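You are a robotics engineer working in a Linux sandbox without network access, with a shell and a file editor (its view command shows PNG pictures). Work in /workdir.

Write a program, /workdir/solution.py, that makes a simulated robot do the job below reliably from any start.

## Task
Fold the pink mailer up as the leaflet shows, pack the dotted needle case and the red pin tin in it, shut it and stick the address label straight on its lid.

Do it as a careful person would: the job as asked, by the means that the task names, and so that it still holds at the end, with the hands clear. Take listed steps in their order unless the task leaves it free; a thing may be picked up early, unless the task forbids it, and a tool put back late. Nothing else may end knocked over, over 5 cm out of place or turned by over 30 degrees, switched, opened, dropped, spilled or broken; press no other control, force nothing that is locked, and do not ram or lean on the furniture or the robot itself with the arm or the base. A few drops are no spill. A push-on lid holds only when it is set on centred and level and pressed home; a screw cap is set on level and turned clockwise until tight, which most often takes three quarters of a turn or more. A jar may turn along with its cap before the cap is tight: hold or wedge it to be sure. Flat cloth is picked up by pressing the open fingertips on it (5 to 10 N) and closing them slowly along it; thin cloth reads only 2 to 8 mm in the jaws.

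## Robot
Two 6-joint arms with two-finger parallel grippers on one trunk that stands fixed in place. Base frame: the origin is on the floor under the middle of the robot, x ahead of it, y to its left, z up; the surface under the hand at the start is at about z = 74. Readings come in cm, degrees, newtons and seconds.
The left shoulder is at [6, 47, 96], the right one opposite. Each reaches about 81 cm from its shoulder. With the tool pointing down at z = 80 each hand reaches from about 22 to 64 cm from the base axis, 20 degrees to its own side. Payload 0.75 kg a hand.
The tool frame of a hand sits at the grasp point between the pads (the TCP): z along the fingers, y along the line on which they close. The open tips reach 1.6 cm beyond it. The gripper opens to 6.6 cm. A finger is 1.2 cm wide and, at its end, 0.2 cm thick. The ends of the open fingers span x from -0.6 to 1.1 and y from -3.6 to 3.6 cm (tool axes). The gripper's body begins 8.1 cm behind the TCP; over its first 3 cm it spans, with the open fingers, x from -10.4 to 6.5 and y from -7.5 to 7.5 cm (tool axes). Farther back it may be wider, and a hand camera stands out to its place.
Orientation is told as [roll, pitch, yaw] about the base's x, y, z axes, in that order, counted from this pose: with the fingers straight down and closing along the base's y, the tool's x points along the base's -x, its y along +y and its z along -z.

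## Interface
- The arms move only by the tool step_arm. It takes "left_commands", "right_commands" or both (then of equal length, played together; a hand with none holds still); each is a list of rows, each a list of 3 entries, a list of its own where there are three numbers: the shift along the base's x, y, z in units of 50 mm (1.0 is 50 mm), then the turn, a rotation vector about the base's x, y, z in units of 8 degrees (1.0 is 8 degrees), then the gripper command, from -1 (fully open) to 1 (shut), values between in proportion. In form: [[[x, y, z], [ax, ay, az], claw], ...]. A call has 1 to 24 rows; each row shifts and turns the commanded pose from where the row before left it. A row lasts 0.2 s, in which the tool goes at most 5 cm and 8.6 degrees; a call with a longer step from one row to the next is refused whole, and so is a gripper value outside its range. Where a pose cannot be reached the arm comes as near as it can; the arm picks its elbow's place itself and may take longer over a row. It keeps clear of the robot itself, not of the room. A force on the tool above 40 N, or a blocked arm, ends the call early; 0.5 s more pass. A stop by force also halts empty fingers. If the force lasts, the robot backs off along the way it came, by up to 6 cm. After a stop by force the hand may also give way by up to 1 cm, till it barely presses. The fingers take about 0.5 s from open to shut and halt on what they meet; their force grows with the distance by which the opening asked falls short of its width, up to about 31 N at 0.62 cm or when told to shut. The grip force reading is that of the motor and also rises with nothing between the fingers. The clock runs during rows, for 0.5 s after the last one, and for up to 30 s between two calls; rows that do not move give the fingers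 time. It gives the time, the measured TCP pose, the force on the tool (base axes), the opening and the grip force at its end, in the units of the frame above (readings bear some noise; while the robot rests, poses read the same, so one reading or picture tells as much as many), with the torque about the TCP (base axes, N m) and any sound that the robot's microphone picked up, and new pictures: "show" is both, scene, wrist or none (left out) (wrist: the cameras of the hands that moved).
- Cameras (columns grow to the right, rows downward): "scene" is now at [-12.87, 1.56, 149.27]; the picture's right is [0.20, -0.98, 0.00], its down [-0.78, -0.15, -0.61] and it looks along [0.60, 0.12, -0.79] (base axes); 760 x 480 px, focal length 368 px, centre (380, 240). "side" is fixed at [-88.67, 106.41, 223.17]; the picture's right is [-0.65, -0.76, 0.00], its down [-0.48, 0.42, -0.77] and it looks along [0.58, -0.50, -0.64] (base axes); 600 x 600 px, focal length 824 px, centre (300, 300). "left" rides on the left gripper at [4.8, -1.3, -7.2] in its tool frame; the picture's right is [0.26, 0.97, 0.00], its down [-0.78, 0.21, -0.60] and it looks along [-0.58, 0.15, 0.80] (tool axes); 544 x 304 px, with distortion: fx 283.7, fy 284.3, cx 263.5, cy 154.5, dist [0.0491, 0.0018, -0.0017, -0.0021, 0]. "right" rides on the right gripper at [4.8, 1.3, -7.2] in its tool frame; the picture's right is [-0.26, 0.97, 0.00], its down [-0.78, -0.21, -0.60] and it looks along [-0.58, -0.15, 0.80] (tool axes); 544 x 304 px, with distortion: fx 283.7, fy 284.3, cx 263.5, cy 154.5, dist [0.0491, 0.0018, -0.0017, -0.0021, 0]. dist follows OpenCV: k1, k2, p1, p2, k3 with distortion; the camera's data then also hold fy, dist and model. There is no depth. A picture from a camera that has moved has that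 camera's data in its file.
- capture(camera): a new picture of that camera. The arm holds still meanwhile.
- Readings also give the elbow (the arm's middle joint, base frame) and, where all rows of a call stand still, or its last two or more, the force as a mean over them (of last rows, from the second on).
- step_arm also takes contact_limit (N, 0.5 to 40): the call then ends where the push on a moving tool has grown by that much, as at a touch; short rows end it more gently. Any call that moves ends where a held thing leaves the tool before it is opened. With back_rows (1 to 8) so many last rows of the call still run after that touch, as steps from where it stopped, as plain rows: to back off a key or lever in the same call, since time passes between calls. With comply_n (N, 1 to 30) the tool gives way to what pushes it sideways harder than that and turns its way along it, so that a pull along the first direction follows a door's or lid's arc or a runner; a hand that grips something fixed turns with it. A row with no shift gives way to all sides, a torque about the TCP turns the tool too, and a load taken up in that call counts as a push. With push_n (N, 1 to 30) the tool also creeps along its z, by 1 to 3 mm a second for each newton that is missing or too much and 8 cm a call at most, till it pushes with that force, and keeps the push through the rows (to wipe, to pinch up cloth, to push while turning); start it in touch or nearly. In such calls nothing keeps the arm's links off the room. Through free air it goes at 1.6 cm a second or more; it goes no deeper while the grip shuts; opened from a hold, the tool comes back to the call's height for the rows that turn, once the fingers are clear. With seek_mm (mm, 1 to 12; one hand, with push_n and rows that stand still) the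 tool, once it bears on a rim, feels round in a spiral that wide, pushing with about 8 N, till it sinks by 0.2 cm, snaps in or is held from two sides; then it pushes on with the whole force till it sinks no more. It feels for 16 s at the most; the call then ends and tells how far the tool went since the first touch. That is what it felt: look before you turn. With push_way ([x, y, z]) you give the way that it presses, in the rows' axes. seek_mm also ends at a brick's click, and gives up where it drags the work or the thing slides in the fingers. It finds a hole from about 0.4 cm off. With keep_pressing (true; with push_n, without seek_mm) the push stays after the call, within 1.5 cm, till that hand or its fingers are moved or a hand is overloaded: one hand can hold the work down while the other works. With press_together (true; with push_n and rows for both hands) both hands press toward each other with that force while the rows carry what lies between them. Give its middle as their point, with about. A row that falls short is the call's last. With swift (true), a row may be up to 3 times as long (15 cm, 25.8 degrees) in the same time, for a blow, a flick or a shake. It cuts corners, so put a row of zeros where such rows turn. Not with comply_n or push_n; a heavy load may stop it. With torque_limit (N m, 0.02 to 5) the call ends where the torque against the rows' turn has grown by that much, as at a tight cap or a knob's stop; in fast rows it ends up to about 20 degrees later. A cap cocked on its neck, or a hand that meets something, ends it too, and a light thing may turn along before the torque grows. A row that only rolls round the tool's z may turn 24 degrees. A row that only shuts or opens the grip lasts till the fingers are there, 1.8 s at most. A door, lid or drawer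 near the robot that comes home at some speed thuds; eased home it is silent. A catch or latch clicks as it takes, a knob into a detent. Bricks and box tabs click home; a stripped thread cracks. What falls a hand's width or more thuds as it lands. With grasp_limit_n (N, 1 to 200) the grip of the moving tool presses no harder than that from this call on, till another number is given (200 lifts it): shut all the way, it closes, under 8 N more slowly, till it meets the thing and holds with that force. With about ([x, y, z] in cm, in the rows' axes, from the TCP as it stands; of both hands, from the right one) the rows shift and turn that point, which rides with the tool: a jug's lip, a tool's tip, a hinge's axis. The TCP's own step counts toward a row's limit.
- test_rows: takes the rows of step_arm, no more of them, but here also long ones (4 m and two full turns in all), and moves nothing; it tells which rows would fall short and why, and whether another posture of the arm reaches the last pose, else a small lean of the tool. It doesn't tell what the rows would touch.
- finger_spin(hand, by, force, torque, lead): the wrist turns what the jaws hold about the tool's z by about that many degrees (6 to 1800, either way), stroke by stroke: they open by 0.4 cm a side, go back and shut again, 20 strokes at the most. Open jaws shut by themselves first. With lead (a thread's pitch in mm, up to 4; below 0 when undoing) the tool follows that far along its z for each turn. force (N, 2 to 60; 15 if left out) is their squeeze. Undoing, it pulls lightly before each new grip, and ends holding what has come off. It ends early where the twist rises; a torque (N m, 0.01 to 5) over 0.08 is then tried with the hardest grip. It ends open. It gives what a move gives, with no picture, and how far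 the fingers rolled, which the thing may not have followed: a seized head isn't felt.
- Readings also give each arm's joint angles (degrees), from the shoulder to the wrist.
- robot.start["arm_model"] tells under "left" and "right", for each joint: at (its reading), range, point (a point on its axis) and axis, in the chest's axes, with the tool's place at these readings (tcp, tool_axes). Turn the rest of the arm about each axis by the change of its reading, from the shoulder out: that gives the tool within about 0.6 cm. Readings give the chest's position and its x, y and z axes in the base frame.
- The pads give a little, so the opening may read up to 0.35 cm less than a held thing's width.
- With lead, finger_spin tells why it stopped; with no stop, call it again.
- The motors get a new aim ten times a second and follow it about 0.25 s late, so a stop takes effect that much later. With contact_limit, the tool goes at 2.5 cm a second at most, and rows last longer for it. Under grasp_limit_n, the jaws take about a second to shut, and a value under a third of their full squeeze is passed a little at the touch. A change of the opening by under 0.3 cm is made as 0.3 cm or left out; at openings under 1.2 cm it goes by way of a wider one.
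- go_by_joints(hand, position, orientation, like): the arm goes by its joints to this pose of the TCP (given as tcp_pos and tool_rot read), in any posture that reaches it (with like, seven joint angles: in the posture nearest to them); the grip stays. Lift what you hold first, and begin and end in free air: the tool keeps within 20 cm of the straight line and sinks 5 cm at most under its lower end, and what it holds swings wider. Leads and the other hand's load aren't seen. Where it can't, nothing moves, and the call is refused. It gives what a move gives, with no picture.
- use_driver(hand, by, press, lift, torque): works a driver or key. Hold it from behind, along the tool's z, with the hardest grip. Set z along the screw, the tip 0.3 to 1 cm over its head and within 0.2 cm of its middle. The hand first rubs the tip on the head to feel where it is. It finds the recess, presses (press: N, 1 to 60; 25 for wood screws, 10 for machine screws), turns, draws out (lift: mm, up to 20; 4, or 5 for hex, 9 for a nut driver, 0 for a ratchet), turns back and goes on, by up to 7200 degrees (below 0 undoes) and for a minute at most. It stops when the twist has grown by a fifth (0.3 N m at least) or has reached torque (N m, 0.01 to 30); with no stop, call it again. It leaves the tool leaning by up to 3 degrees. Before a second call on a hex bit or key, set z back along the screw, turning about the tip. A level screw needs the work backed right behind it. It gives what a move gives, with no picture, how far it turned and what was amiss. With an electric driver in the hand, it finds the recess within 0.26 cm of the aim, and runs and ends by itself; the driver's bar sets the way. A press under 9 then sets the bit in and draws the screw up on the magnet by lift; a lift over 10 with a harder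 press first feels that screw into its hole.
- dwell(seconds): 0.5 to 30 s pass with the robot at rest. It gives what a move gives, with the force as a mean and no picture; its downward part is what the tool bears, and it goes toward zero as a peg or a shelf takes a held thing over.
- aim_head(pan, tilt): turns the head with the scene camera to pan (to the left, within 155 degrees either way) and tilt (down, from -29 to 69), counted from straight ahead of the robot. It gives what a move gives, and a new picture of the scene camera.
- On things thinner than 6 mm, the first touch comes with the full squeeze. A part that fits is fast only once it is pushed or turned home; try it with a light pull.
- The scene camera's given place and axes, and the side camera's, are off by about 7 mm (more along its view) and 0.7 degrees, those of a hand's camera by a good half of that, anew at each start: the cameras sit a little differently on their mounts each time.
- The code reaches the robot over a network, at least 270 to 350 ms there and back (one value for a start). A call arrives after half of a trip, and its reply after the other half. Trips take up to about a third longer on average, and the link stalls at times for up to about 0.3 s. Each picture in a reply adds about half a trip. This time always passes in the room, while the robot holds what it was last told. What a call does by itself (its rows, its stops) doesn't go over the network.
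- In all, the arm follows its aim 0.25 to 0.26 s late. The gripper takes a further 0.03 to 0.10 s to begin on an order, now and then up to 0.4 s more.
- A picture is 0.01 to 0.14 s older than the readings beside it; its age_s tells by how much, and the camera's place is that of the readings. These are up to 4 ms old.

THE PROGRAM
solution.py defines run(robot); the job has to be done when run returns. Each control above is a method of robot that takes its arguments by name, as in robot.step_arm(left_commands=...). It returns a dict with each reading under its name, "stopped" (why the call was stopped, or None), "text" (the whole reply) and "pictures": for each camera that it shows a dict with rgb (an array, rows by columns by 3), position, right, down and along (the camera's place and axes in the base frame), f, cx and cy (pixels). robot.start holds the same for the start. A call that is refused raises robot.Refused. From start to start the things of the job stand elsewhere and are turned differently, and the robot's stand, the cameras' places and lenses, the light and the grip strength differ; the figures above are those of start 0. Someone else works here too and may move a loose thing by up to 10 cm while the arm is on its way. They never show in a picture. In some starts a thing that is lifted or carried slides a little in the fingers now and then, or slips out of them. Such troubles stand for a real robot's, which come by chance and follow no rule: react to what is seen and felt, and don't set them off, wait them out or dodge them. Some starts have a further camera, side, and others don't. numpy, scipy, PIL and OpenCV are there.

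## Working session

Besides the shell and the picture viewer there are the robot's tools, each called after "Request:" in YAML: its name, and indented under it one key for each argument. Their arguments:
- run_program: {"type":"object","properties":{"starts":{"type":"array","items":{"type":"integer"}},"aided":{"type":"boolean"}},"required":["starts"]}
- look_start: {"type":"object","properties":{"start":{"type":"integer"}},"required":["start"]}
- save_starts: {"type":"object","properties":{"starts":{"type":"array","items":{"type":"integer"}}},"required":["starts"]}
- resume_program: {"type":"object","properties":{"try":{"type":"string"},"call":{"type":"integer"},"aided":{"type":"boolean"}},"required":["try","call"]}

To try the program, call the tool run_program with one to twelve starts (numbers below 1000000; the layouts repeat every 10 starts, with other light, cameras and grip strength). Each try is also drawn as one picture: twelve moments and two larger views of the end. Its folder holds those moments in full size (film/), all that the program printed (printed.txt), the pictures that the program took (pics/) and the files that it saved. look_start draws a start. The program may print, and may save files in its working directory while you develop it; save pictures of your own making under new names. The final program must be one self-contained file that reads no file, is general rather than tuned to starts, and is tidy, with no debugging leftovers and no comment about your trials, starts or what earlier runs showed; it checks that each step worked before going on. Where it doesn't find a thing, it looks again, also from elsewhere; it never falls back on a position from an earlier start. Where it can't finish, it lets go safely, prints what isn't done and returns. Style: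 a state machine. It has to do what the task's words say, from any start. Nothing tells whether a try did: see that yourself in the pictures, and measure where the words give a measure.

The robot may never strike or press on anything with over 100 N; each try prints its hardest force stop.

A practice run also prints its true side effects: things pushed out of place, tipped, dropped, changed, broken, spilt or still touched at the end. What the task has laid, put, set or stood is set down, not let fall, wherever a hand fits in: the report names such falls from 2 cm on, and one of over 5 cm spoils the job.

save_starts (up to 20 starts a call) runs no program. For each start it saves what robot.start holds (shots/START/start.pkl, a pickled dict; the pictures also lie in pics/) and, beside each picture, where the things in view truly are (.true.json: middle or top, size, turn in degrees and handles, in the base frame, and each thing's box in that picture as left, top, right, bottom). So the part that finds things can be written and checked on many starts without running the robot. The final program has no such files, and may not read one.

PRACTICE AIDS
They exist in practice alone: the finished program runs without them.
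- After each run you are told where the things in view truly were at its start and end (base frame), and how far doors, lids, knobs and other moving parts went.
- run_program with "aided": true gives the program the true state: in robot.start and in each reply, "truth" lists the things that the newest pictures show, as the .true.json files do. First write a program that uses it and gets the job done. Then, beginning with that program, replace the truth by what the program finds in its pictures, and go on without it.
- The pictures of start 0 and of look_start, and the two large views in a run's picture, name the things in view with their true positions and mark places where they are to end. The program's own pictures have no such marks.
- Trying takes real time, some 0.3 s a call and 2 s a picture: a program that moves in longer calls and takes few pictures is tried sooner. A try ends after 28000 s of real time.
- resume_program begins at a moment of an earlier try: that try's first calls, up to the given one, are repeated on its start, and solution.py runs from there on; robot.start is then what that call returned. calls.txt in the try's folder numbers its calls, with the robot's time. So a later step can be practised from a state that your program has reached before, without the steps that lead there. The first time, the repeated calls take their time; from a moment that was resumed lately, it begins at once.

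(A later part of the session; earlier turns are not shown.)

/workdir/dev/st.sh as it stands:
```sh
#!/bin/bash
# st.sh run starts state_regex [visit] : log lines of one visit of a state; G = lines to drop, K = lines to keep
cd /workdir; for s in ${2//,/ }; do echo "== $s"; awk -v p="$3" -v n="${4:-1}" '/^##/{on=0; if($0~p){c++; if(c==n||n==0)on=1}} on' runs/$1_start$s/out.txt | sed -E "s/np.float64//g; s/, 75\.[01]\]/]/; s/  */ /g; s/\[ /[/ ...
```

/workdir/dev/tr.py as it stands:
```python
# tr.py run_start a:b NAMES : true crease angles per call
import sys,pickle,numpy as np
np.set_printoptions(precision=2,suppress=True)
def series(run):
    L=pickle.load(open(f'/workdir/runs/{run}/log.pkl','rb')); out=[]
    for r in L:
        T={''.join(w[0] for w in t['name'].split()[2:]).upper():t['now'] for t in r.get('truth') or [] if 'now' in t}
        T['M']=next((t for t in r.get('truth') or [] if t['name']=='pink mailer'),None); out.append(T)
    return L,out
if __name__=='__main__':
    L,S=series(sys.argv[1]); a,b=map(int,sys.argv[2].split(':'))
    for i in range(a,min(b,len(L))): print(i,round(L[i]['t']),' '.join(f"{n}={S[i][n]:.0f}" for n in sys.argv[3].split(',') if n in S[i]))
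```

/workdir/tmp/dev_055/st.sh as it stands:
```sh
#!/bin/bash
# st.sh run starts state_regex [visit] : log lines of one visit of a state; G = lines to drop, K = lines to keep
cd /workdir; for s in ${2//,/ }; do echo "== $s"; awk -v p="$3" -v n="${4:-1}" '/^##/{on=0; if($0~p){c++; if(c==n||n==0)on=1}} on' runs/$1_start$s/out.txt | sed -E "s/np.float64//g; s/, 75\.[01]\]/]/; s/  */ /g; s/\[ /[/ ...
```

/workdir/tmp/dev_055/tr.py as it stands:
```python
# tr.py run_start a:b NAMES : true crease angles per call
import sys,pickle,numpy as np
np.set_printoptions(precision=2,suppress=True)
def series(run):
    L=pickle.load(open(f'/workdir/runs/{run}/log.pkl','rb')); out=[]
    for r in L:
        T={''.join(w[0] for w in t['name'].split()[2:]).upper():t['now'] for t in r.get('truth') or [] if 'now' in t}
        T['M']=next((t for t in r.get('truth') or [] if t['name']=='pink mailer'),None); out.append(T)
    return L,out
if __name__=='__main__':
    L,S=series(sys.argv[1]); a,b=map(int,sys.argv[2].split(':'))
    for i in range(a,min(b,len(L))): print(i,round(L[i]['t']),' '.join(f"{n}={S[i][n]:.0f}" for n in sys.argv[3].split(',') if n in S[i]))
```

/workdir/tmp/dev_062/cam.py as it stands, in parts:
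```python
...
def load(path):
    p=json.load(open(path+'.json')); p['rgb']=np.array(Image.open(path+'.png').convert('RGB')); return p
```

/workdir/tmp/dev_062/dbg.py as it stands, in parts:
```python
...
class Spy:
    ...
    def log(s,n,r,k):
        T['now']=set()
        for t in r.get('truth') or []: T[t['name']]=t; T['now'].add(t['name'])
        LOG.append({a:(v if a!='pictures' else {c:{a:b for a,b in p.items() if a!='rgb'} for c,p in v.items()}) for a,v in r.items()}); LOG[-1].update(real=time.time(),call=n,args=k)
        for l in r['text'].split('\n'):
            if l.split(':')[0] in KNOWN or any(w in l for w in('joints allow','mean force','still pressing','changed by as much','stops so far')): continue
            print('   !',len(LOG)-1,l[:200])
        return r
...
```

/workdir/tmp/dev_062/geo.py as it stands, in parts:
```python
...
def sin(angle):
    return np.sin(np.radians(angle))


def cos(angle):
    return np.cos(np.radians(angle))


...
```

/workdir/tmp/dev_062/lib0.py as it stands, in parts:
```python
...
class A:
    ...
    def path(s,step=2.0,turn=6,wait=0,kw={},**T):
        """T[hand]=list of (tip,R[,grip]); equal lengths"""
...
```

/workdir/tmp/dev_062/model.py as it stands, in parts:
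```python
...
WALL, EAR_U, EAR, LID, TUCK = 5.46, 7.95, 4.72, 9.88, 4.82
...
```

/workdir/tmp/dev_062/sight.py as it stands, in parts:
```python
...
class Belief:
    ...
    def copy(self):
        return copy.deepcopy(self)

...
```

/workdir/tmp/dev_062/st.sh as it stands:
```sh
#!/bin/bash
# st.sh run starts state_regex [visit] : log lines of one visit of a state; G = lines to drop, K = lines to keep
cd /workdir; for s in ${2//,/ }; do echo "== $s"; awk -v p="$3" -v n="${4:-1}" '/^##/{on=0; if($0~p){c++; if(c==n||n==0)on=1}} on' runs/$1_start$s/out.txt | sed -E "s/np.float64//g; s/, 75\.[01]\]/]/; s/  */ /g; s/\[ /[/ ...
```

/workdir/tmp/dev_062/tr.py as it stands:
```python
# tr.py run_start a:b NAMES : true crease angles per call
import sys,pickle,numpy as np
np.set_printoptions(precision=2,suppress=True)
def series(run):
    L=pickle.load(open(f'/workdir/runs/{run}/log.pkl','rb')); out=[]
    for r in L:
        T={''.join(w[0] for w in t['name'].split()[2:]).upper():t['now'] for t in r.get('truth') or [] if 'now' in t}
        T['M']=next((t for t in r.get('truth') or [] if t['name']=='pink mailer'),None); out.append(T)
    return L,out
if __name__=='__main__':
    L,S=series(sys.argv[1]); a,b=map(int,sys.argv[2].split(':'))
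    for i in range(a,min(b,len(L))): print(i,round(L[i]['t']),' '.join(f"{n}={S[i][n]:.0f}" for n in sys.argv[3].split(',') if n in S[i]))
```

```bash
cd /workdir; X="s/M\[[^]]*\]-?[0-9]+//; s/ (FW|BW|L[A-Z]*E|R[A-Z]*E|[LR]OW|[LR]IW|[LR]WT)=[-0-9]*//g" W=170 dev/st.sh 062 32,33,37,34 "shut the lid" 1; X="s/M\[[^]]*\]-?[0-9]+//; s/ (FW|BW|L[A-Z]*E|R[A-Z]*E|[LR]OW|[LR]IW|[LR]WT)=[-0-9]*//g" W=170 dev/st.sh 062 32 "fold the right wing|square the wings" 0 | head -40
```

```text
== 32
## shut the lid n 338 t 1018
 press [0. 0. -16.98] [-0.8 0.7 22.3] |  LLW=90 L=-10 RLW=89 TF=50
 steer [0.23 -0.25 -0.] [1.33 0.05 -1.32] [-0.9 0.6 4.] 4.53 |  LLW=90 L=57 RLW=89 TF=69
 steer [0.05 0.06 -0.07] [3.66 3.62 -3.7] [-3.3 -2.9 2.9] 4.55 |  LLW=90 L=58 RLW=89 TF=76
 steer [-0.03 -0.61 -0.14] [4.72 3.66 -4.75] [-6.7 -2.2 3.7] 3.56 |  LLW=90 L=67 RLW=89 TF=92
 steer [-0.34 -0.39 0.11] [7.41 5.96 -6.05] [-8. -4.6 3.3] 3.56 |  LLW=90 L=66 RLW=89 TF=93
 steer [-0.34 -0.44 -0.03] [8.49 5.55 -6.56] [-9.5 -1. 7.5] 3.56 |  LLW=90 L=74 RLW=89 TF=86
 steer [-0.32 -0.39 -0.03] [9.08 4.49 -6.] [-6.3 3.7 3.3] 3.54 |  LLW=90 L=74 RLW=89 TF=86
 steer [0.08 0.49 0.3] [10.74 3.46 -5.42] [-7.1 3.6 5.3] 3.13 |  LLW=90 L=79 RLW=89 TF=79
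 steer [0.36 0.34 -0.13] [9.36 3.08 -6.51] [-3.4 2.2 2.5] 3.1 |  LLW=90 L=80 RLW=89 TF=77
 lid [0.42 0.21 -0.16] [0.3 -2.8 1.2] 4.23 |  LLW=90 L=79 RLW=89 TF=53
 lid [0.39 0.28 0.51] [0.2 -3.8 16.8] 4.14 |  LLW=90 L=87 TF=34
 press [0. 0. -2.] [0.2 -3.8 16.8] |  LLW=90 L=87 TF=34
 down [2.87 -4.07 6.22] [0. -2. 15.1] |  LLW=90 L=87 TF=33
 left |  LLW=90 L=53 RLW=89 TF=42
 guess 0.73 |  LLW=90 RLW=89
 guess 0.98 |  LLW=90 RLW=89
look 0.98 |  LLW=90 RLW=89
 n 357 t 1060 [36.66 -1.05 74.98] -80.6 {front: 89, back: 92, lid: 53, tuck: 41, Ro: 89, Rr: 78, Ri: 101, Rfe: 90, Rbe: 90, Rw: 90, Lo: 90, Lr: 77, Li: 101, Lfe: 90, Lbe:
== 33
## shut the lid n 386 t 1186
 press [0. 0. -19.75] [0.9 -0.4 21.] |  LLW=91 L=-10 RLW=90 TF=50
 steer [0.33 -0.05 -0.04] [1.33 0.02 -1.31] [-2.5 -1.7 3.5] 4.49 | /1 LLW=91 L=58 RLW=90 TF=71
 steer [-0.01 -0. 0.04] [2.98 3.09 -3.07] [-3. -3.3 2.6] 4.49 | /1 LLW=91 L=58 RLW=90 TF=71
 steer [-0.18 -0.55 -0.12] [4.05 3.11 -4.12] [-3.5 0.6 2.1] 3.49 |  LLW=91 L=66 RLW=90 TF=91
 steer [-0.24 -0.34 0.09] [5.68 3.62 -4.24] [-5.4 -2.3 1.2] 3.49 |  LLW=91 L=66 RLW=90 TF=91
 steer [-0.2 -0.11 -0.02] [6.94 3.8 -5.01] [-6.3 0.5 5.1] 3.48 |  LLW=91 L=74 RLW=90 TF=85
 steer [-0.15 0.17 0.24] [8.13 3.83 -5.04] [-5.1 0.6 5.5] 3.21 |  LLW=91 L=80 RLW=90 TF=76
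 steer [0.14 0.09 -0.05] [7.25 2.81 -5.59] [-3.4 1.4 3.1] 3.19 |  LLW=91 L=81 RLW=90 TF=74
 lid [0.41 0.32 -0.09] [-0.7 -2.8 1.8] 4.21 |  LLW=91 L=78 RLW=90 TF=53
 lid [0.39 0.25 0.59] [-0.7 -5.5 14.3] 4.14 |  LLW=91 L=86 TF=38
 press [0. 0. -2.] [-0.7 -5.5 14.3] |  LLW=91 L=86 TF=38
 down [2.87 -4.09 6.27] [-0.7 -3.5 12.6] |  LLW=91 L=87 TF=36
 left |  LLW=91 L=53 RLW=90 TF=42
 guess 0.8 |  LLW=91 RLW=90
 guess 0.91 |  LLW=91 RLW=90
look 0.91 |  LLW=91 RLW=90
 n 402 t 1226 [36.41 -1.39 75.01] -83.8 {front: 89, back: 92, lid: 52, tuck: 42, Ro: 90, Rr: 78, Ri: 101, Rfe: 90, Rbe: 90, Rw: 90, Lo: 90, Lr: 76, Li: 101, Lfe: 90, Lbe:
== 37
## shut the lid n 297 t 928
 press [0. 0. -20.73] [2.1 -1.6 23.2] | /1 LLW=92 L=-10 RLW=91 TF=50
 steer [0.3 -0.16 -0.17] [1.27 -0.4 -1.31] [-2.4 -0.6 3.5] 4.52 |  LLW=92 L=58 RLW=91 TF=70
 steer [-0.08 -0.03 -0.09] [2.89 2.07 -1.95] [-3.6 -2.6 4.] 4.52 |  LLW=92 L=57 RLW=91 TF=72
 steer [-0.14 -0.78 -0.22] [3.91 1.75 -2.99] [-5.7 1.7 4.] 3.45 |  LLW=92 L=64 RLW=91 TF=92
 steer [-0.16 -0.5 0.12] [4.67 0.36 -1.44] [-4.7 0.7 0.9] 3.45 |  LLW=92 L=63 RLW=91 TF=94
 steer [-0.07 0.15 0.17] [5.89 0.22 -2.23] [-4.3 3.9 3.4] 3.43 |  LLW=92 L=68 RLW=91 TF=107
 steer [0.06 0.97 0.22] [7.03 -0.14 -2.26] [-4.3 0.7 2.7] 3.19 |  LLW=92 L=76 RLW=91 TF=111
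 steer [0.41 0.91 -0.18] [4.88 -0.26 -2.6] [-1.9 2.3 1.4] 3.21 |  LLW=92 L=75 RLW=91 TF=107
 lid [0.38 0.66 -0.26] [-0.2 -3.6 2.5] 4.21 |  LLW=92 L=78 RLW=91 TF=99
 lid [0.37 0.5 -0.2] [1. 0. 4.] 4.19 |  LLW=92 L=92 TF=88
 press [0. 0. -6.5] [2.3 -0.4 13.9] |  LLW=92 L=92 TF=88
 down [2.87 -3.85 5.48] [1.7 0.4 14.5] |  LLW=92 L=92 TF=88
 left |  LLW=92 L=92 RLW=91 TF=88
 guess 0.88 |  LLW=92 RLW=91
 guess 0.81 |  LLW=92 RLW=91
look 0.88 |  LLW=92 RLW=91
 n 315 t 970 [36.14 0.22 75.13] -103.0 {front: 91, back: 93, lid: 86, tuck: 92, Ro: 90, Rr: 78, Ri: 101, Rfe: 90, Rbe: 90, Rw: 90, Lo: 90, Lr: 77, Li: 101, Lfe: 90, Lbe: 
== 34
## shut the lid n 312 t 960
 press [0. 0. -16.82] [-0.7 0.9 20.6] |  LLW=90 L=-11 RLW=90 TF=50
 steer [0.22 -0.02 -0.08] [1.33 0.02 -1.31] [-1.5 -0.8 3.4] 4.51 |  LLW=90 L=53 RLW=90 TF=79
 ! 317 stopped in row 6 (right hand): the held thing left the tool; the commanded pose is now the measured one
 steer [-0.1 -0.35 -0.14] [2.4 0.04 -2.35] [-2.9 0.9 1.2] 3.4 |  LLW=90 L=60 RLW=90 TF=103
 steer [-0.1 0.12 0.08] [3.24 0.19 -1.98] [-4. -1.6 1.5] 3.4 |  LLW=90 L=58 RLW=90 TF=110
 steer [0.07 0.35 0.02] [3.43 0.19 -1.82] [-2.8 2.6 3.7] 3.4 |  LLW=90 L=62 RLW=90 TF=115
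 steer [0.16 0.21 -0.08] [1.69 -1.25 -0.73] [-0.9 3.7 1.1] 3.42 |  LLW=90 L=62 RLW=90 TF=113
 steer [0.27 0.65 0.05] [2.89 -1.23 -0.76] [-1.2 3. 2.5] 3.11 |  LLW=90 L=70 RLW=90 TF=118
 steer [0.35 0.44 -0.07] [0.44 -2.53 0.28] [0. 6.3 0.5] 3.15 |  LLW=90 L=70 RLW=90 TF=115
 lid [0.39 0.64 -0.16] [-0.8 -1.7 0.6] 4.26 |  LLW=90 L=75 RLW=90 TF=101
 lid [0.48 0.43 -0.22] [-0.6 -2.7 6.] 4.24 |  LLW=90 L=91 TF=88
 press [0. 0. -5.] [0.5 -1.3 14.7] |  LLW=90 L=91 TF=88
 down [2.99 -3.91 5.49] [-0.7 -1.7 9.1] |  LLW=90 L=91 TF=88
 left |  LLW=90 L=91 RLW=90 TF=88
 guess 0.89 |  LLW=90 RLW=90
 guess 0.85 |  LLW=90 RLW=90
look 0.89 |  LLW=90 RLW=90
 n 330 t 1002 [37. -0.17 75.05] -87.5 {front: 90, back: 92, lid: 86, tuck: 92, Ro: 93, Rr: 48, Ri: 110, Rfe: 91, Rbe: 90, Rw: 90, Lo: 90, Lr: 83, Li: 29, Lfe: 82, Lbe: 83
== 32
## fold the right wing n 309 t 931
 side held 0.87 [-1.9 1.7 9.2] |  LLW=70
 wing 0.21 |  LLW=70 RLW=-2
 wing [-0.09 -0.25 -0.12] [-1.4 -0.6 -1.] 0.21 | /1 LLW=70 RLW=68
 wing [-0.12 0.03 -0.14] [-2.2 -4.5 1.3] 0.21 | /1 LLW=70 L=-4 RLW=128 TF=-10
 tuck 0.21 |  LLW=70 RLW=72
 tuck [-0.26 -0.38 0.19] [-0.3 1.8 2.4] 0.23 |  LLW=70 L=-12 RLW=72 TF=44
 tuck [-0.35 -0.19 0.6] [-0.7 1.1 7.1] 0.21 |  LLW=70 L=-28 RLW=72 TF=92
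 guess 0.99 |  LLW=70 RLW=72
look 0.99 |  LLW=70 RLW=72
 n 329 t 987 [35.65 -1.69 74.97] -89.0 {front: 89, back: 92, lid: -11, tuck: 58, Ro: 89, Rr: 78, Ri: 101, Rfe: 90, Rbe: 90, Rw: 71, Lo: 90, Lr: 77, Li: 101, Lfe: 90, Lbe:
## square the wings n 329 t 987
 wings [0.16 -0.19 -0.08] [0.06 0.05 -0.02] 3.38 3.29 |  LLW=113 L=-10 RLW=109 TF=51
 wings [0.18 -0.14 -0.16] [-0.11 -0.12 -0.19] 2.3 2.28 |  LLW=145 L=-11 RLW=143 TF=50
 wings [0.03 -0.04 -0.27] [0.08 -0.08 -0.29] 1.27 1.31 | /3 LLW=164 L=-11 RLW=162 TF=50
 guess 0.98 |  LLW=90 RLW=89
look 0.98 |  LLW=90 RLW=89
 n 338 t 1018 [35.5 -1.45 74.97] -87.8 {front: 89, back: 91, lid: -12, tuck: 58, Ro: 89, Rr: 78, Ri: 101, Rfe: 90, Rbe: 90, Rw: 96, Lo: 89, Lr: 77, Li: 101, Lfe: 90, Lbe:
```

```bash
cd /workdir; X="s/ (FW|L[A-Z]*E|R[A-Z]*E|[LR]OW|[LR]IW|[LR]WT|[LR]LW)=[-0-9]*//g" K="tuck" W=150 dev/st.sh 062 30,31,33,34,36,37,38 "fold the right wing" 1 | grep -v " n [0-9]"; python3 dev/tr.py 062_start32 319:328 BW,L,TF; python3 - <<'P'
import pickle,numpy as np
L=pickle.load(open('/workdir/runs/062_start32/log.pkl','rb'))
for i in range(319,327):
    r=L[i]; print(i,r.get('right_joint angles'),r.get('right_tool_rot'),r.get('right_tcp_pos'))
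P
```

```text
== 30
 tuck 0.18 | M[35.5, -2.3]-92
 tuck [-0.14 -0.26 0.12] [-0.8 2.1 2.7] 0.19 | M[35.7, -2.2]-90 L=-12 TF=45
 tuck [-0.21 0.13 0.56] [2. 0.8 7.1] 0.18 | M[35.7, -2.2]-90 L=-29 TF=93
== 31
 tuck 0.2 | M[35.4, -1.4]-91 BW=90
 tuck [-0.26 -0.33 0.11] [0. 1.6 1.1] 0.2 | M[35.5, -1.4]-89 BW=87 L=-11 TF=44
 tuck [-0.36 -0.05 0.59] [0.9 1.4 6.7] 0.2 | M[35.6, -1.4]-89 BW=86 L=-27 TF=92
== 33
 tuck 0.18 | M[35.8, -1.6]-90
 tuck [-0.19 -0.18 0.11] [0.4 0. 3.6] 0.2 | M[36.0, -1.6]-89 L=-10 TF=45
 tuck [-0.25 0.14 0.66] [0.6 1. 7.3] 0.18 | M[36.1, -1.6]-89 L=-26 TF=91
== 34
 tuck 0.19 | M[36.9, -0.3]-90 BW=90
 tuck [-0.25 -0.23 0.08] [-0.3 1.2 2.4] 0.19 | M[37.1, -0.3]-89 BW=86 L=-12 TF=45
 tuck [-0.27 0.08 0.48] [0. 1.5 5.8] 0.19 | M[37.1, -0.3]-89 BW=86 L=-28 TF=92
== 36
 tuck 0.18 | M[35.0, -1.6]-90 BW=90 TF=-2
 tuck [-0.17 -0.31 0.11] [-0.1 1. 2.4] 0.18 | M[35.2, -1.6]-89 BW=87 L=-11 TF=44
 tuck [-0.17 -0.04 0.6] [0.5 -0.4 6.5] 0.18 | M[35.2, -1.6]-89 BW=86 L=-27 TF=92
== 37
 tuck 0.2 | M[35.3, 0.1]-107 BW=90 TF=-2
 tuck [-0.24 -0.45 0.15] [-1.6 -1.9 4.8] 0.2 | M[35.5, 0.1]-106 BW=87 L=-10 TF=43
 tuck [-0.21 -0.07 0.58] [1.1 1.2 5.9] 0.2 | M[35.5, 0.1]-106 BW=86 L=-27 TF=91
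== 38
 tuck 0.17 | M[35.9, -1.8]-91 BW=90 TF=-2
 tuck [-0.38 -0.45 0.2] [-0.5 0.7 2.] 0.2 | M[36.1, -1.8]-89 BW=87 L=-10 TF=43
 tuck [-0.43 -0.09 0.71] [1. 2.1 6.8] 0.17 | M[36.2, -1.8]-89 BW=86 L=-27 TF=92
319 958 BW=89 TF=-1
320 962 L=-1 TF=-1
321 963 L=-1 TF=-1
322 967 L=-12 TF=44
323 972 L=-28 TF=92
324 975 L=-5 TF=54
325 977 L=-9 TF=51
326 979 BW=90 TF=51
327 981 BW=90 TF=51
319 [59.1, 15.4, 0.0, 93.8, -17.8, 57.6, 58.1] [1.3, -20.7, 8.6] [34.48, -9.42, 94.82]
320 [45.8, 36.4, 0.0, 61.1, 16.4, 73.9, -48.6] [4.9, -17.7, 90.2] [40.79, -3.45, 93.78]
321 [45.9, 36.4, 0.0, 61.1, 16.4, 73.8, -48.3] [4.9, -17.7, 89.9] [40.79, -3.42, 93.76]
322 [54.4, 25.1, 0.0, 87.5, -20.6, 37.4, -27.0] [-30.8, -14.9, 98.6] [42.11, -3.85, 92.51]
323 [59.7, 29.6, 0.0, 100.4, -93.5, 35.4, 37.4] [-59.9, -7.9, 103.4] [44.17, -4.56, 89.95]
324 [62.0, 22.2, 0.0, 100.3, -61.3, 33.1, 11.1] [-46.9, -10.9, 101.8] [39.57, -4.32, 92.02]
325 [62.0, 22.1, 0.0, 100.3, -61.3, 33.1, 10.9] [-47.0, -10.9, 101.9] [39.58, -4.29, 92.1]
326 [66.9, 11.7, 0.0, 106.7, -56.8, 39.6, 8.6] [-46.8, -10.2, 101.3] [34.84, -6.52, 96.44]
```

```bash
mkdir -p /workdir/tmp; cd /workdir; cat > dev/lid2d.py <<'P'
# vectorised 2-D quasi-static model of shutting lid and tuck
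import numpy as np, itertools
S=lambda a:np.sin(np.radians(a)); C=lambda a:np.cos(np.radians(a))
H=np.array([5.15,5.46]); LID,TK,SK=9.88,4.82,.14
def d(a): return np.stack([-S(a),C(a)],-1)
def n(a): return np.stack([C(a),S(a)],-1)      # outer normal
def simulate(ways,cases,trace=False):
    rest,mu,ev,ez,ratio,l0=[np.array(c,float) for c in zip(*cases)]
    L=l0.copy(); T=rest.copy(); rt=rest.copy(); N=len(L); margin=np.full(N,np.nan); e=np.stack([ev,ez],-1)
    slip=np.zeros((6,N)); K=25.; prev=None; fmax=np.zeros(N)
    f0,a0,w0=ways[0]; ways=[(f0+6*d(a0),a0,w0)]+ways
    for k,((f0,a0,w0),(f1,a1,w1)) in enumerate(zip(ways,ways[1:])):
        for t in np.linspace(0,1,900):
            f=f0+(f1-f0)*t+e; a=a0+(a1-a0)*t; w=w0+(w1-w0)*t; b=f+w*n(a); up=d(a)
            cr=H+LID*d(L); end=cr+TK*d(L+T); QL=np.zeros(N); QT=np.zeros(N); now=[]
            def apply(i,P,nrm,pen,along,ontuck):
                nonlocal QL,QT,fmax
                Fn=K*np.maximum(pen,0); now.append(along)
                if prev is not None: slip[i]=np.clip(slip[i]+K*(along-prev[i]),-mu*Fn,mu*Fn)
                return Fn,slip[i]
            def load(P,F,ontuck):
                nonlocal QL,QT
                cross=lambda r:r[:,0]*F[:,1]-r[:,1]*F[:,0]
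                QL+=cross(P-H)
                if ontuck: QT+=cross(P-cr)
            for i,(P,o,ang,ln,tk) in enumerate(((f,cr,L+T,TK,1),(b,H+0*f,L,LID,0),(b,cr,L+T,TK,1))):
                al=((P-o)*d(ang)).sum(1); h=((P-o)*n(ang)).sum(1); pen=np.where((al>0)&(al<ln)&(h>-.35),SK-h,0)
                Fn,Ft=apply(i,P,None,pen,al,tk); load(P,-Fn[:,None]*n(ang)+Ft[:,None]*d(ang),tk); fmax=np.maximum(fmax,Fn)
            for i,(P,o,sg,tk) in enumerate(((end,f,1,1),(cr,b,-1,0),(cr,f,1,0))):
                al=(P-o)@up; h=sg*((P-o)@n(a)); pen=np.where((al>0.03)&(h>-.3),SK-h,0)
                Fn,Ft=apply(3+i,P,None,pen,al,tk); load(P,sg*Fn[:,None]*n(a)-Ft[:,None]*up,tk); fmax=np.maximum(fmax,Fn)
            prev=now
            rt=np.maximum(rt,.55*(T-8))
            QL-=.55*np.minimum(L-l0,np.maximum(.45*L+4.4,12)); QT-=.3*ratio*(T-rt)
            L=L+np.clip(QL*.006,-.3,.3); T=T+np.clip(QT*.03,-.4,.4)
            margin=np.where(np.isnan(margin)&(end[:,1]<5.6),end[:,0]+5.0-SK,margin)
        if trace: print(k,L.round(),T.round())
    return margin,fmax
def old(lid=-11,tuck=58):
    W=[]
    for L,T,r in ((lid-7,tuck-7,3.2),(lid,tuck,3.2),(max(lid,15),tuck+3,3.2),(max(lid,30),tuck+8,3.2),(max(lid,43),tuck+20,3.2),(48,86,3.2),(50,102,3.2),(51,117,3.2),(58,117,3.2),(65,116,2.9),(71,113,2.5)):
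        f=H+LID*d(L)+r*d(L+T)+.19*n(L+T); b=H+7.28*d(L)+.19*n(L); W.append((f,max(L+T/2-90,8),np.linalg.norm(f-b)))
    return W
def table(W,rests,l0=-15):
    cases=list(itertools.product(rests,(.3,.6,1.),(-.4,0,.4),(-.4,0,.4),(.8,1,1.3),(l0,)))
    m,f=simulate(W,cases); m=m.reshape(len(rests),-1); f=f.reshape(len(rests),-1)
    print('  '.join(f'{r}: ok {np.mean(a>0):.2f} p5 {np.percentile(np.nan_to_num(a,nan=-9),5):.1f} F {np.percentile(b,98):.0f}' for r,a,b in zip(rests,m,f)))
if __name__=='__main__':
    simulate(old(),[(50,mu,0,ez,1,-10) for mu in (.3,.6,1) for ez in (-.3,0,.3)],True)
    table(old(),(44,50,56),-10); table(old(-15,62),(50,56,62,68,74))
P
time python3 dev/lid2d.py
```

```text
0 [-10. -10. -10. -10. -10. -10. -10. -10. -10.] [50. 50. 50. 50. 50. 50. 50. 50. 50.]
1 [ -8.  -9. -10.  -8.  -9. -10.  -8.  -9. -10.] [52. 51. 50. 51. 51. 50. 51. 51. 50.]
2 [17. 14. 12. 18. 15. 13. 18. 16. 14.] [60. 61. 62. 58. 59. 59. 57. 57. 58.]
3 [32. 30. 27. 33. 30. 28. 33. 31. 28.] [64. 65. 67. 62. 64. 65. 61. 62. 63.]
4 [46. 43. 39. 47. 43. 40. 47. 44. 41.] [75. 76. 78. 73. 75. 76. 73. 74. 75.]
5 [51. 48. 45. 52. 48. 45. 52. 49. 45.] [82. 83. 83. 81. 82. 83. 81. 82. 83.]
6 [54. 51. 49. 54. 51. 49. 54. 51. 48.] [98. 97. 95. 98. 97. 96. 98. 97. 96.]
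7 [54. 52. 50. 55. 51. 49. 56. 52. 49.] [114. 112. 110. 114. 112. 110. 114. 112. 111.]
8 [61. 59. 56. 62. 58. 56. 63. 59. 55.] [114. 112. 111. 114. 112. 111. 114. 112. 111.]
9 [67. 64. 62. 68. 64. 61. 68. 64. 61.] [111. 111. 110. 111. 111. 110. 111. 111. 110.]
10 [71. 69. 67. 71. 68. 66. 72. 68. 65.] [107. 107. 107. 107. 107. 107. 107. 107. 107.]
44: ok 0.96 p5 0.0 F 10  50: ok 0.96 p5 0.0 F 10  56: ok 0.95 p5 0.0 F 9
50: ok 0.96 p5 0.0 F 10  56: ok 0.95 p5 0.0 F 9  62: ok 0.85 p5 -9.0 F 10  68: ok 0.52 p5 -9.0 F 11  74: ok 0.15 p5 -9.0 F 12
real	0m19.908s
user	0m19.943s
sys	0m0.029s
```

```bash
cd /workdir; X="s/M\[[^]]*\]-?[0-9]+//; s/ (FW|L[A-Z]*E|R[A-Z]*E|[LR]OW|[LR]IW|[LR]WT|[LR]LW)=[-0-9]*//g" K="steer" N=3 W=170 dev/st.sh 062 30,31,36,38 "shut the lid" 1; cat > tmp/l2.py <<'P'
import sys; sys.path.insert(0,'/workdir/dev')
from lid2d import *
cs=[(50,mu,-.2,0,r,-10) for mu in (0.0,.1,.2,.4) for r in (1,1.3,1.7,2.2)]
simulate(old(),cs,True)
P
python3 tmp/l2.py | sed -n '3,8p'
```

```text
== 30
 steer [0.22 -0.09 0.16] [1.33 0.02 -1.31] [-1.8 -0.9 3.8] 4.51 |  L=55 TF=75
 steer [0.23 -0.28 -0.05] [2.4 0.03 -2.35] [-3.8 -0.3 1.9] 3.42 |  L=62 TF=110
 steer [-0.11 -0.04 -0.03] [5.04 3.47 -4.7] [-5.1 -3.3 3.5] 3.42 |  L=61 TF=113
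== 31
 steer [0.23 -0.02 0.03] [1.33 0.01 -1.31] [-2.1 0.3 3.7] 4.49 |  L=54 TF=76
 steer [-0.13 -0.4 -0.18] [2.4 0.02 -2.36] [-3.3 1.3 1.7] 3.42 |  L=61 TF=104
 steer [-0.11 0.19 0.02] [3.11 -0.33 -1.44] [-2.8 0.9 0.8] 3.39 |  L=59 TF=115
== 36
 steer [0.15 -0.07 0.11] [1.33 0.04 -1.31] [-0.9 -1.1 4.1] 4.51 |  L=53 TF=76
 steer [-0.07 -0.43 -0.24] [2.39 0.08 -2.36] [-1.8 0.9 2.] 3.4 |  L=60 TF=105
 steer [-0.07 0.32 0.15] [3.41 0.18 -1.43] [-3.3 -0.2 2.3] 3.4 |  L=58 TF=116
== 38
 steer [0.31 -0.04 -0.03] [1.33 0.02 -1.32] [-2.4 -0.3 4.1] 4.52 |  L=54 TF=78
 steer [0.15 -0.07 -0.14] [2.84 2.81 -2.93] [-4.4 -3.7 2.] 4.52 |  L=55 TF=79
 steer [-0.11 -0.61 -0.14] [3.91 2.82 -3.97] [-2.9 3.1 1.5] 3.42 |  L=63 TF=101
1 [-8. -8. -8. -8. -8. -8. -8. -8. -8. -8. -8. -8. -8. -8. -8. -8.] [52. 52. 51. 51. 52. 51. 51. 51. 52. 51. 51. 51. 51. 51. 51. 51.]
2 [13. 15. 16. 17. 14. 15. 16. 17. 14. 16. 17. 17. 15. 16. 17. 17.] [65. 61. 58. 56. 63. 60. 57. 55. 62. 59. 56. 55. 60. 57. 56. 54.]
3 [28. 30. 32. 33. 28. 31. 32. 33. 29. 31. 32. 33. 30. 31. 32. 32.] [68. 63. 59. 57. 67. 62. 59. 56. 66. 62. 60. 57. 64. 61. 59. 58.]
4 [39. 46. 48. 50. 41. 44. 47. 49. 42. 44. 45. 48. 43. 44. 45. 45.] [80. 68. 62. 58. 77. 72. 64. 60. 75. 73. 69. 62. 74. 72. 70. 68.]
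5 [48. 55. 57. 58. 48. 50. 56. 58. 48. 48. 53. 57. 48. 49. 50. 50.] [81. 66. 60. 57. 81. 78. 62. 58. 81. 80. 72. 60. 81. 79. 77. 75.]
6 [53. 67. 67. 68. 52. 53. 67. 67. 52. 52. 57. 67. 52. 52. 52. 52.] [93. 55. 53. 52. 93. 92. 54. 53. 93. 92. 85. 53. 94. 93. 92. 90.]
```

```bash
cd /workdir; cat > tmp/l2.py <<'P'
import sys; sys.path.insert(0,'/workdir/dev')
from lid2d import *
def tab(W,rests=(50,56,62,68,74),l0=-15,err=(-.4,0,.4)):
    cases=list(itertools.product(rests,(.1,.25,.7),err,err,(1.3,1.7,2.1),(l0,)))
    m,f=simulate(W,cases); m=m.reshape(len(rests),-1); f=f.reshape(len(rests),-1)
    print('  '.join(f'{r}: ok {np.mean(a>0):.2f} p10 {np.percentile(np.nan_to_num(a,nan=-9),10):.1f} F {np.percentile(b,98):.0f}' for r,a,b in zip(rests,m,f)),flush=True)
    return np.array(cases),m.ravel()
def pad(rows,lid=-15,tuck=62,first=((15,2.3),(32,2.2),(45,2.0)),a0=8):
    W=[]
    for L,rb in ((lid-7,2.3),(lid,2.3))+first:
        b=H+(LID-rb)*d(L)+.19*n(L)+(0.6*n(a0) if L<0 else 0); W.append((b-6.6*n(a0),a0,6.6))
    for L,T,r,a in rows:
        cr=H+LID*d(L); f=cr+min(r,TK)*d(L+T)+(.19*n(L+T) if r<TK else -.16*n(a)-(r-TK)*d(a))
        w=(.19-(f-H)@n(L))/(n(a)@n(L)); W.append((f,a,w))
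    return W
if __name__=='__main__':
    tab(old(),(44,50,56),-10); tab(old(-15,62))
    end=[(58,117,3.4,26),(65,116,2.9,33),(71,113,2.5,37)]
    W=pad([(46,72,5.5,14),(47,86,5.4,22),(49,101,5.0,26),(51,117,4.1,24)]+end); print([(w[0].round(1),round(w[2],1)) for w in W]); tab(W)
P
python3 tmp/l2.py
```

```text
44: ok 0.28 p10 -9.0 F 12  50: ok 0.44 p10 -9.0 F 12  56: ok 0.67 p10 -9.0 F 12
50: ok 0.38 p10 -9.0 F 12  56: ok 0.65 p10 -9.0 F 12  62: ok 0.85 p10 -0.1 F 12  68: ok 0.64 p10 -9.0 F 12  74: ok 0.25 p10 -9.0 F 12
[(array([ 2.2, 11.6]), 6.6), (array([ 1.4, 11.9]), 6.6), (array([-3.2, 11.9]), 6.6), (array([-5.3, 11.2]), 6.6), (array([-6.8, 10.2]), 6.6), (array([-6.2,  9.4]), np.float64(6.2)), (array([-5.5,  8.3]), np.float64(5.9)), (array([-4.8,  7.5]), np.float64(5.6)), (array([-3.6,  7.7]), np.float64(4.4)), (array([-3.7,  7.3]), np.float64(3.9)), (array([-3.9,  6.7]), np.float64(3.4)), (array([-4.2,  6.2]), np.float64(3.1))]
50: ok 0.00 p10 -9.0 F 12  56: ok 0.00 p10 -9.0 F 12  62: ok 0.00 p10 -9.0 F 12  68: ok 0.04 p10 -9.0 F 12  74: ok 0.21 p10 -9.0 F 12
```

```bash
cd /workdir; cat > tmp/l3.py <<'P'
import sys; sys.path.insert(0,'/workdir/tmp')
from l2 import *
end=[(58,117,3.4,26),(65,116,2.9,33),(71,113,2.5,37)]
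W=pad([(46,72,5.5,14),(47,86,5.4,22),(49,101,5.0,26),(51,117,4.1,24)]+end)
print(simulate(W,[(62,mu,0,ez,1.7,-15) for mu in (.1,.25,.7) for ez in (-.4,0,.4)],True))
P
python3 tmp/l3.py
```

```text
0 [-15. -15. -15. -15. -15. -15. -15. -15. -15.] [62. 62. 62. 62. 62. 62. 62. 62. 62.]
1 [-13. -13. -14. -13. -13. -14. -13. -13. -14.] [62. 62. 62. 62. 62. 62. 62. 62. 62.]
2 [15. 14. 13. 15. 14. 13. 15. 14. 13.] [62. 62. 62. 62. 62. 62. 62. 62. 62.]
3 [33. 31. 30. 33. 31. 30. 33. 31. 30.] [62. 62. 62. 62. 62. 62. 62. 62. 62.]
4 [46. 44. 42. 46. 44. 42. 46. 44. 42.] [62. 62. 62. 62. 62. 62. 62. 62. 62.]
5 [47. 45. 43. 47. 45. 43. 47. 45. 43.] [66. 62. 62. 67. 62. 62. 67. 62. 62.]
6 [47. 46. 44. 47. 46. 44. 48. 46. 44.] [67. 62. 62. 75. 65. 62. 79. 73. 62.]
7 [47. 46. 44. 48. 46. 44. 49. 46. 44.] [71. 58. 60. 86. 77. 68. 90. 84. 72.]
8 [40. 39. 38. 39. 39. 38. 39. 38. 38.] [54. 54. 53. 66. 65. 62. 77. 71. 67.]
9 [45. 44. 43. 14. 16. 21. 47. 46. 45.] [41. 42. 42. 62. 62. 62. 62. 62. 62.]
10 [ 54.  52.  51. -12. -12. -11.  56.  54.  53.] [30. 31. 32. 62. 62. 62. 62. 62. 62.]
11 [ 60.  59.  57. -15. -15. -15.  62.  61.  59.] [23. 24. 26. 62. 62. 62. 62. 62. 62.]
(array([nan, nan, nan, nan, nan, nan, nan, nan, nan]), array([12.23209278, 12.24752124, 12.24831215, 12.24688838, 12.23519932,
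       12.24688208, 12.23960008, 12.24219503, 12.23906236]))
```

```bash
cd /workdir; cat > tmp/l3.py <<'P'
import sys; sys.path.insert(0,'/workdir/tmp')
from l2 import *
def face(rows):
    W=[]
    for L,T,r,a,gap in rows:
        cr=H+LID*d(L); f=cr+r*d(L+T)+.19*n(L+T)
        w=min((.19-(f-H)@n(L))/(n(a)@n(L))+gap,6.6); W.append((f,a,w))
    return W
def show(W): print(' '.join(f'({w[0][0]:.1f},{w[0][1]:.1f} w{w[2]:.1f})' for w in W))
R=(52,58,64,70,76)
end=[(58,115,3.3,25,0),(65,114,2.9,32,0),(71,112,2.5,37,0)]
if __name__=='__main__':
  l,t=-15,64
  for a0 in (-10,0,8):
    for r in (3.8,4.1):
        W=face([(l-7,t-7,3.2,a0,2),(l,t,3.2,a0,1.5),(15,t+4,3.2,a0,.9),(32,t+6,r-.5,a0,.2),(48,t+6,r,max(a0,-3),0),(51,86,r,8,0),(52,102,r,14,0),(52,115,r-.1,20,0)]+end)
        print(a0,r,end=' '); tab(W,R)
  show(W)
P
python3 tmp/l3.py
```

```text
-10 3.8 52: ok 0.54 p10 -9.0 F 12  58: ok 0.75 p10 -0.3 F 12  64: ok 0.81 p10 -0.1 F 12  70: ok 0.79 p10 -9.0 F 12  76: ok 0.62 p10 -9.0 F 12
-10 4.1 52: ok 0.56 p10 -2.9 F 12  58: ok 0.81 p10 -0.2 F 11  64: ok 0.81 p10 -0.1 F 12  70: ok 0.78 p10 -9.0 F 12  76: ok 0.62 p10 -9.0 F 12
0 3.8 52: ok 0.54 p10 -9.0 F 12  58: ok 0.75 p10 -0.3 F 12  64: ok 0.77 p10 -0.3 F 12  70: ok 0.52 p10 -9.0 F 12  76: ok 0.20 p10 -9.0 F 12
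0 4.1 52: ok 0.56 p10 -2.9 F 12  58: ok 0.81 p10 -0.2 F 11  64: ok 0.78 p10 -0.3 F 12  70: ok 0.54 p10 -9.0 F 12  76: ok 0.21 p10 -9.0 F 12
8 3.8 52: ok 0.54 p10 -9.0 F 12  58: ok 0.75 p10 -0.3 F 12  64: ok 0.75 p10 -9.0 F 12  70: ok 0.43 p10 -9.0 F 12  76: ok 0.09 p10 -9.0 F 12
8 4.1 52: ok 0.56 p10 -2.9 F 12  58: ok 0.81 p10 -0.2 F 12  64: ok 0.75 p10 -9.0 F 12  70: ok 0.47 p10 -9.0 F 12  76: ok 0.11 p10 -9.0 F 12
(7.2,17.4 w5.2) (5.4,17.2 w4.7) (-0.6,15.6 w4.0) (-3.6,13.3 w4.0) (-5.9,10.3 w5.2) (-5.5,8.8 w5.8) (-4.6,7.9 w5.4) (-3.7,7.7 w4.6) (-3.8,7.4 w3.9) (-4.0,6.7 w3.5) (-4.3,6.2 w3.1)
```

```bash
cd /workdir; cat > tmp/l4.py <<'P'
import sys; sys.path.insert(0,'/workdir/tmp')
from l3 import *
l,t=-15,64
def run(rows,detail=False):
    W=face(rows); c,m=tab(W,R)
    if detail:
        for name,k in (('mu',1),('ev',2),('ez',3),('ratio',4)):
            sel=(c[:,0]>55)&(c[:,0]<72); print('   ',name,{v:(round(np.mean(m[sel&(c[:,k]==v)]>-.1),2),round(np.mean(np.isnan(m[sel&(c[:,k]==v)])),2)) for v in np.unique(c[:,k]).tolist()})
end=[(58,120,3.4,25,0),(65,118,2.9,32,0),(71,115,2.5,37,0)]
a0=-10
run([(l-7,t-7,3.2,a0,2),(l,t,3.2,a0,1.5),(15,t+4,3.2,a0,.9),(32,t+6,3.5,a0,.2),(48,t+6,4.1,-3,0),(51,86,4.1,8,0),(52,102,4.1,14,0),(52,119,4.0,20,0)]+end,True)
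a0=-15
run([(l-7,t-7,3.0,a0,2),(l,t,3.0,a0,1.5),(15,t+6,3.0,a0,.6),(32,t+6,3.4,a0,0),(48,t+6,4.1,-5,0),(51,86,4.1,8,0),(52,102,4.1,14,0),(52,119,4.0,20,0)]+end,True)
a0=-15
run([(l-7,t-7,3.0,a0,2),(l,t,3.0,a0,1.5),(15,t+6,3.0,a0,.6),(32,t+6,3.4,a0,0),(46,t+6,4.0,-8,0),(47,86,4.1,2,0),(48,102,4.1,10,0),(50,119,4.0,20,0)]+end,True)
P
python3 tmp/l4.py | sed 's/np.float64//g'
```

```text
52: ok 0.74 p10 -2.9 F 12  58: ok 0.96 p10 0.2 F 12  64: ok 1.00 p10 0.2 F 12  70: ok 0.85 p10 -9.0 F 12  76: ok 0.62 p10 -9.0 F 12
    mu {0.1: ((0.94), (0.06)), 0.25: ((0.93), (0.07)), 0.7: ((0.99), (0.01))}
    ev {-0.4: ((0.93), (0.07)), 0.0: ((0.95), (0.05)), 0.4: ((0.98), (0.02))}
    ez {-0.4: ((1.0), (0.0)), 0.0: ((1.0), (0.0)), 0.4: ((0.85), (0.15))}
    ratio {1.3: ((0.91), (0.09)), 1.7: ((0.95), (0.05)), 2.1: ((0.99), (0.01))}
52: ok 0.74 p10 -2.9 F 12  58: ok 0.96 p10 0.2 F 12  64: ok 1.00 p10 0.2 F 11  70: ok 0.99 p10 0.2 F 12  76: ok 0.79 p10 -9.0 F 12
    mu {0.1: ((0.99), (0.01)), 0.25: ((1.0), (0.0)), 0.7: ((1.0), (0.0))}
    ev {-0.4: ((0.99), (0.01)), 0.0: ((1.0), (0.0)), 0.4: ((1.0), (0.0))}
    ez {-0.4: ((1.0), (0.0)), 0.0: ((1.0), (0.0)), 0.4: ((0.99), (0.01))}
    ratio {1.3: ((0.99), (0.01)), 1.7: ((1.0), (0.0)), 2.1: ((1.0), (0.0))}
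52: ok 0.69 p10 -9.0 F 12  58: ok 0.89 p10 -0.1 F 12  64: ok 1.00 p10 0.2 F 11  70: ok 0.99 p10 0.2 F 12  76: ok 0.79 p10 -9.0 F 12
    mu {0.1: ((0.91), (0.07)), 0.25: ((1.0), (0.0)), 0.7: ((0.99), (0.0))}
    ev {-0.4: ((0.98), (0.02)), 0.0: ((0.98), (0.02)), 0.4: ((0.95), (0.02))}
    ez {-0.4: ((0.98), (0.0)), 0.0: ((0.98), (0.02)), 0.4: ((0.95), (0.05))}
    ratio {1.3: ((0.99), (0.01)), 1.7: ((1.0), (0.0)), 2.1: ((0.91), (0.06))}
```

```bash
cd /workdir; X="s/ (FW|BW|L[A-Z]*E|R[A-Z]*E|LOW|LIW|LWT|[LR]LW|L|TF)=[-0-9]*//g; s/\{.*\}//" G="guess" W=150 N=60 dev/st.sh 062 31 "(crease|fold|latch) the right (rim|side)" 0
```

```text
== 31
## crease the right rim n 188 t 601
 press [0. 0. -10.35] [-5.4 3.4 19.6] | M[37.2, 1.0]-84 RIW=19 ROW=42
 on rim [-0.06 0.2 0.2] [1.1 -0.5 9.7] | M[37.2, 1.0]-84 RIW=36 ROW=90 RWT=17
 press [-0.21 1.99 -9.93] [1.4 0.7 11.9] | M[37.2, 1.0]-84 RIW=37 ROW=90 RWT=25
 broken [-0.22 0.09 -0.36] [6.6 -1.1 10.3] | M[37.2, 1.0]-84 RIW=24 ROW=90 RWT=66
 press [-0.21 1.99 -30.5] [1.8 0.4 26.7] | M[37.1, 0.9, 75.2]-85/1 RIW=19 ROW=88 RWT=99
 creased [0.13 -0.05 -0.39] [0.8 -0.7 27.3] | M[37.1, 0.9]-85/1 RIW=19 ROW=88 RWT=99
look 0.99 | M[37.1, 1.1]-85 RIW=19 ROW=52 RWT=58
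 n 202 t 637 [36.99 1.05 75.02] -84.7 
## fold the right side n 202 t 637
 press [0. 0. -9.45] [-6.6 6.8 20.2] | M[37.1, 1.1]-85 RIW=19 ROW=51 RWT=58
 over [0.14 -0.09 -0.32] [-3.4 -2.8 1.8] 4.58 | M[37.1, 1.1]-85 RIW=22 ROW=86 RWT=68
 over [0.11 -0.05 -0.26] [-0.7 -1.3 2.5] 3.6 | M[37.1, 1.1]-85 RIW=34 ROW=89 RWT=98
 over [-0.05 -0.11 -0.08] [-1.1 -1.5 2.2] 3.65 | M[37.1, 1.1]-85 RIW=55 ROW=89 RWT=98
 squeezed 2.55 | M[37.0, 0.1]-85 RIW=72 ROW=90 RWT=89
 left | M[36.8, 1.1]-87 RIW=38 ROW=52 RWT=58
look 0.87 | M[36.8, 1.1]-87 RIW=38 ROW=52 RWT=58
 n 214 t 673 [36.63 1.06 75.01] -87.2 
## crease the right rim n 214 t 673
 press [0. 0. -10.88] [-3.2 3.5 20.3] | M[36.8, 1.1]-87 RIW=38 ROW=52 RWT=58
 on rim [-0.55 -0.12 0.78] [-2.5 -2.2 17.9] | M[36.8, 1.1]-87 RIW=38 ROW=86 RWT=58
 press [-0.1 2. -4.] [-2.5 -2.2 17.9] | M[36.8, 1.1]-87 RIW=38 ROW=86 RWT=58
 broken [-0.64 -0.73 -0.54] [1.8 -2.6 5.3] | M[36.8, 1.1]-87 RIW=38 ROW=86 RWT=83
 press [-0.1 2. -47.65] [0.9 3.2 27.4] | M[36.9, -2.0, 81.2]-88/48 RIW=64 ROW=89 RWT=97
 creased [0.93 -1.65 -2.92] [2. 2.7 26.3] | M[36.9, -2.0, 81.2]-88/48 RIW=64 ROW=89 RWT=96
look 0.89 | M[40.2, -0.4]-96 RIW=39 ROW=51 RWT=58
 n 227 t 710 [39.97 -0.45 75.01] -95.0 
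## fold the right side n 227 t 710
 press [0. 0. -10.12] [-3.5 3.4 21.3] | M[40.3, -0.5]-96 RIW=38 ROW=51 RWT=58
 over [0.28 -0.12 -0.44] [-0.6 -2.6 1.] 4.49 | M[40.3, -0.5]-96 RIW=39 ROW=84 RWT=58
 over [0.2 -0.11 -0.32] [-1.3 -2. 1.7] 3.71 | M[40.3, -0.5]-96 RIW=58 ROW=86 RWT=78
 over [0.06 -0.02 -0.1] [-1.3 -2.3 4.2] 3.6 | M[40.4, -0.3]-96 RIW=64 ROW=89 RWT=92
 squeezed 1.33 | M[40.2, -1.1]-95 RIW=109 ROW=90 RWT=69
 left | M[40.3, -1.0]-95 RIW=99 ROW=90 RWT=80
look 0.98 | M[40.3, -1.0]-95 RIW=99 ROW=90 RWT=80
 n 240 t 747 [40.3 -0.93 74.98] -94.6 
## latch the right side n 240 t 747
 ! 242 heard: click
 press [0. 0. -10.27] [-3.3 3. 19.9] | M[40.3, -1.0]-95 ROW=90 RWT=80
 on rim [0.05 -0.53 -0.6] [0.1 0.2 2.4] | M[40.3, -1.0]-95 RIW=99 ROW=90 RWT=80
 press [0.16 1.99 -16.75] [1.7 2.5 14.4] | M[40.3, -1.0]-95 RIW=95 ROW=90 RWT=84
 broken [0.06 -0.56 -0.57] [-4.7 -9.3 22.2] | M[40.3, -1.0]-95 RIW=89 ROW=90 RWT=90
 press [0.16 1.99 -26.15] [-3.2 -5.2 26.6] | M[40.3, -0.9]-95 RIW=85 ROW=90 RWT=94
 creased [0.03 -0.51 -0.23] [-3.9 -3.1 28.2] | M[40.3, -0.9]-95 RIW=85 ROW=90 RWT=94
look 0.99 | M[40.3, -0.9]-95 RIW=85 ROW=90 RWT=94
 n 253 t 784 [40.37 -0.82 74.95] -94.8 
```

```bash
cd /workdir; X="s/ (FW|BW|L[A-Z]*E|R[A-Z]*E|LOW|LIW|LWT|[LR]LW|L|TF)=[-0-9]*//g; s/\{.*\}//" K="^##|squeezed|on rim|creased|click|left |pressed" W=120 N=24 dev/st.sh 062 33,38 "(crease|fold|latch) the right (rim|side)" 0; for s in 30 32 34 36 37; do X="s/ (FW|BW|L[A-Z]*E|R[A-Z]*E|LOW|LIW|LWT|[LR]LW|L|TF)=[-0-9]*//g; s/M\[[^]]*\]//" K="over|squeezed" W=120 dev/st.sh 062 $s "fold the right side" 1 | tail -2; done;  for s in 30 31 32 33 34 36 37 38; do X="s/ (FW|BW|L[A-Z]*E|R[A-Z]*E|ROW|RIW|RWT|[LR]LW|L|TF)=[-0-9]*//g; s/M\[[^]]*\]//" K="over|squeezed" W=120 dev/st.sh 062 $s "fold the left side" 1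 | tail -2; done
```

```text
== 33
== 38
== 30
== 32
== 34
== 36
== 37
== 30
== 31
== 32
== 33
== 34
== 36
== 37
== 38
```

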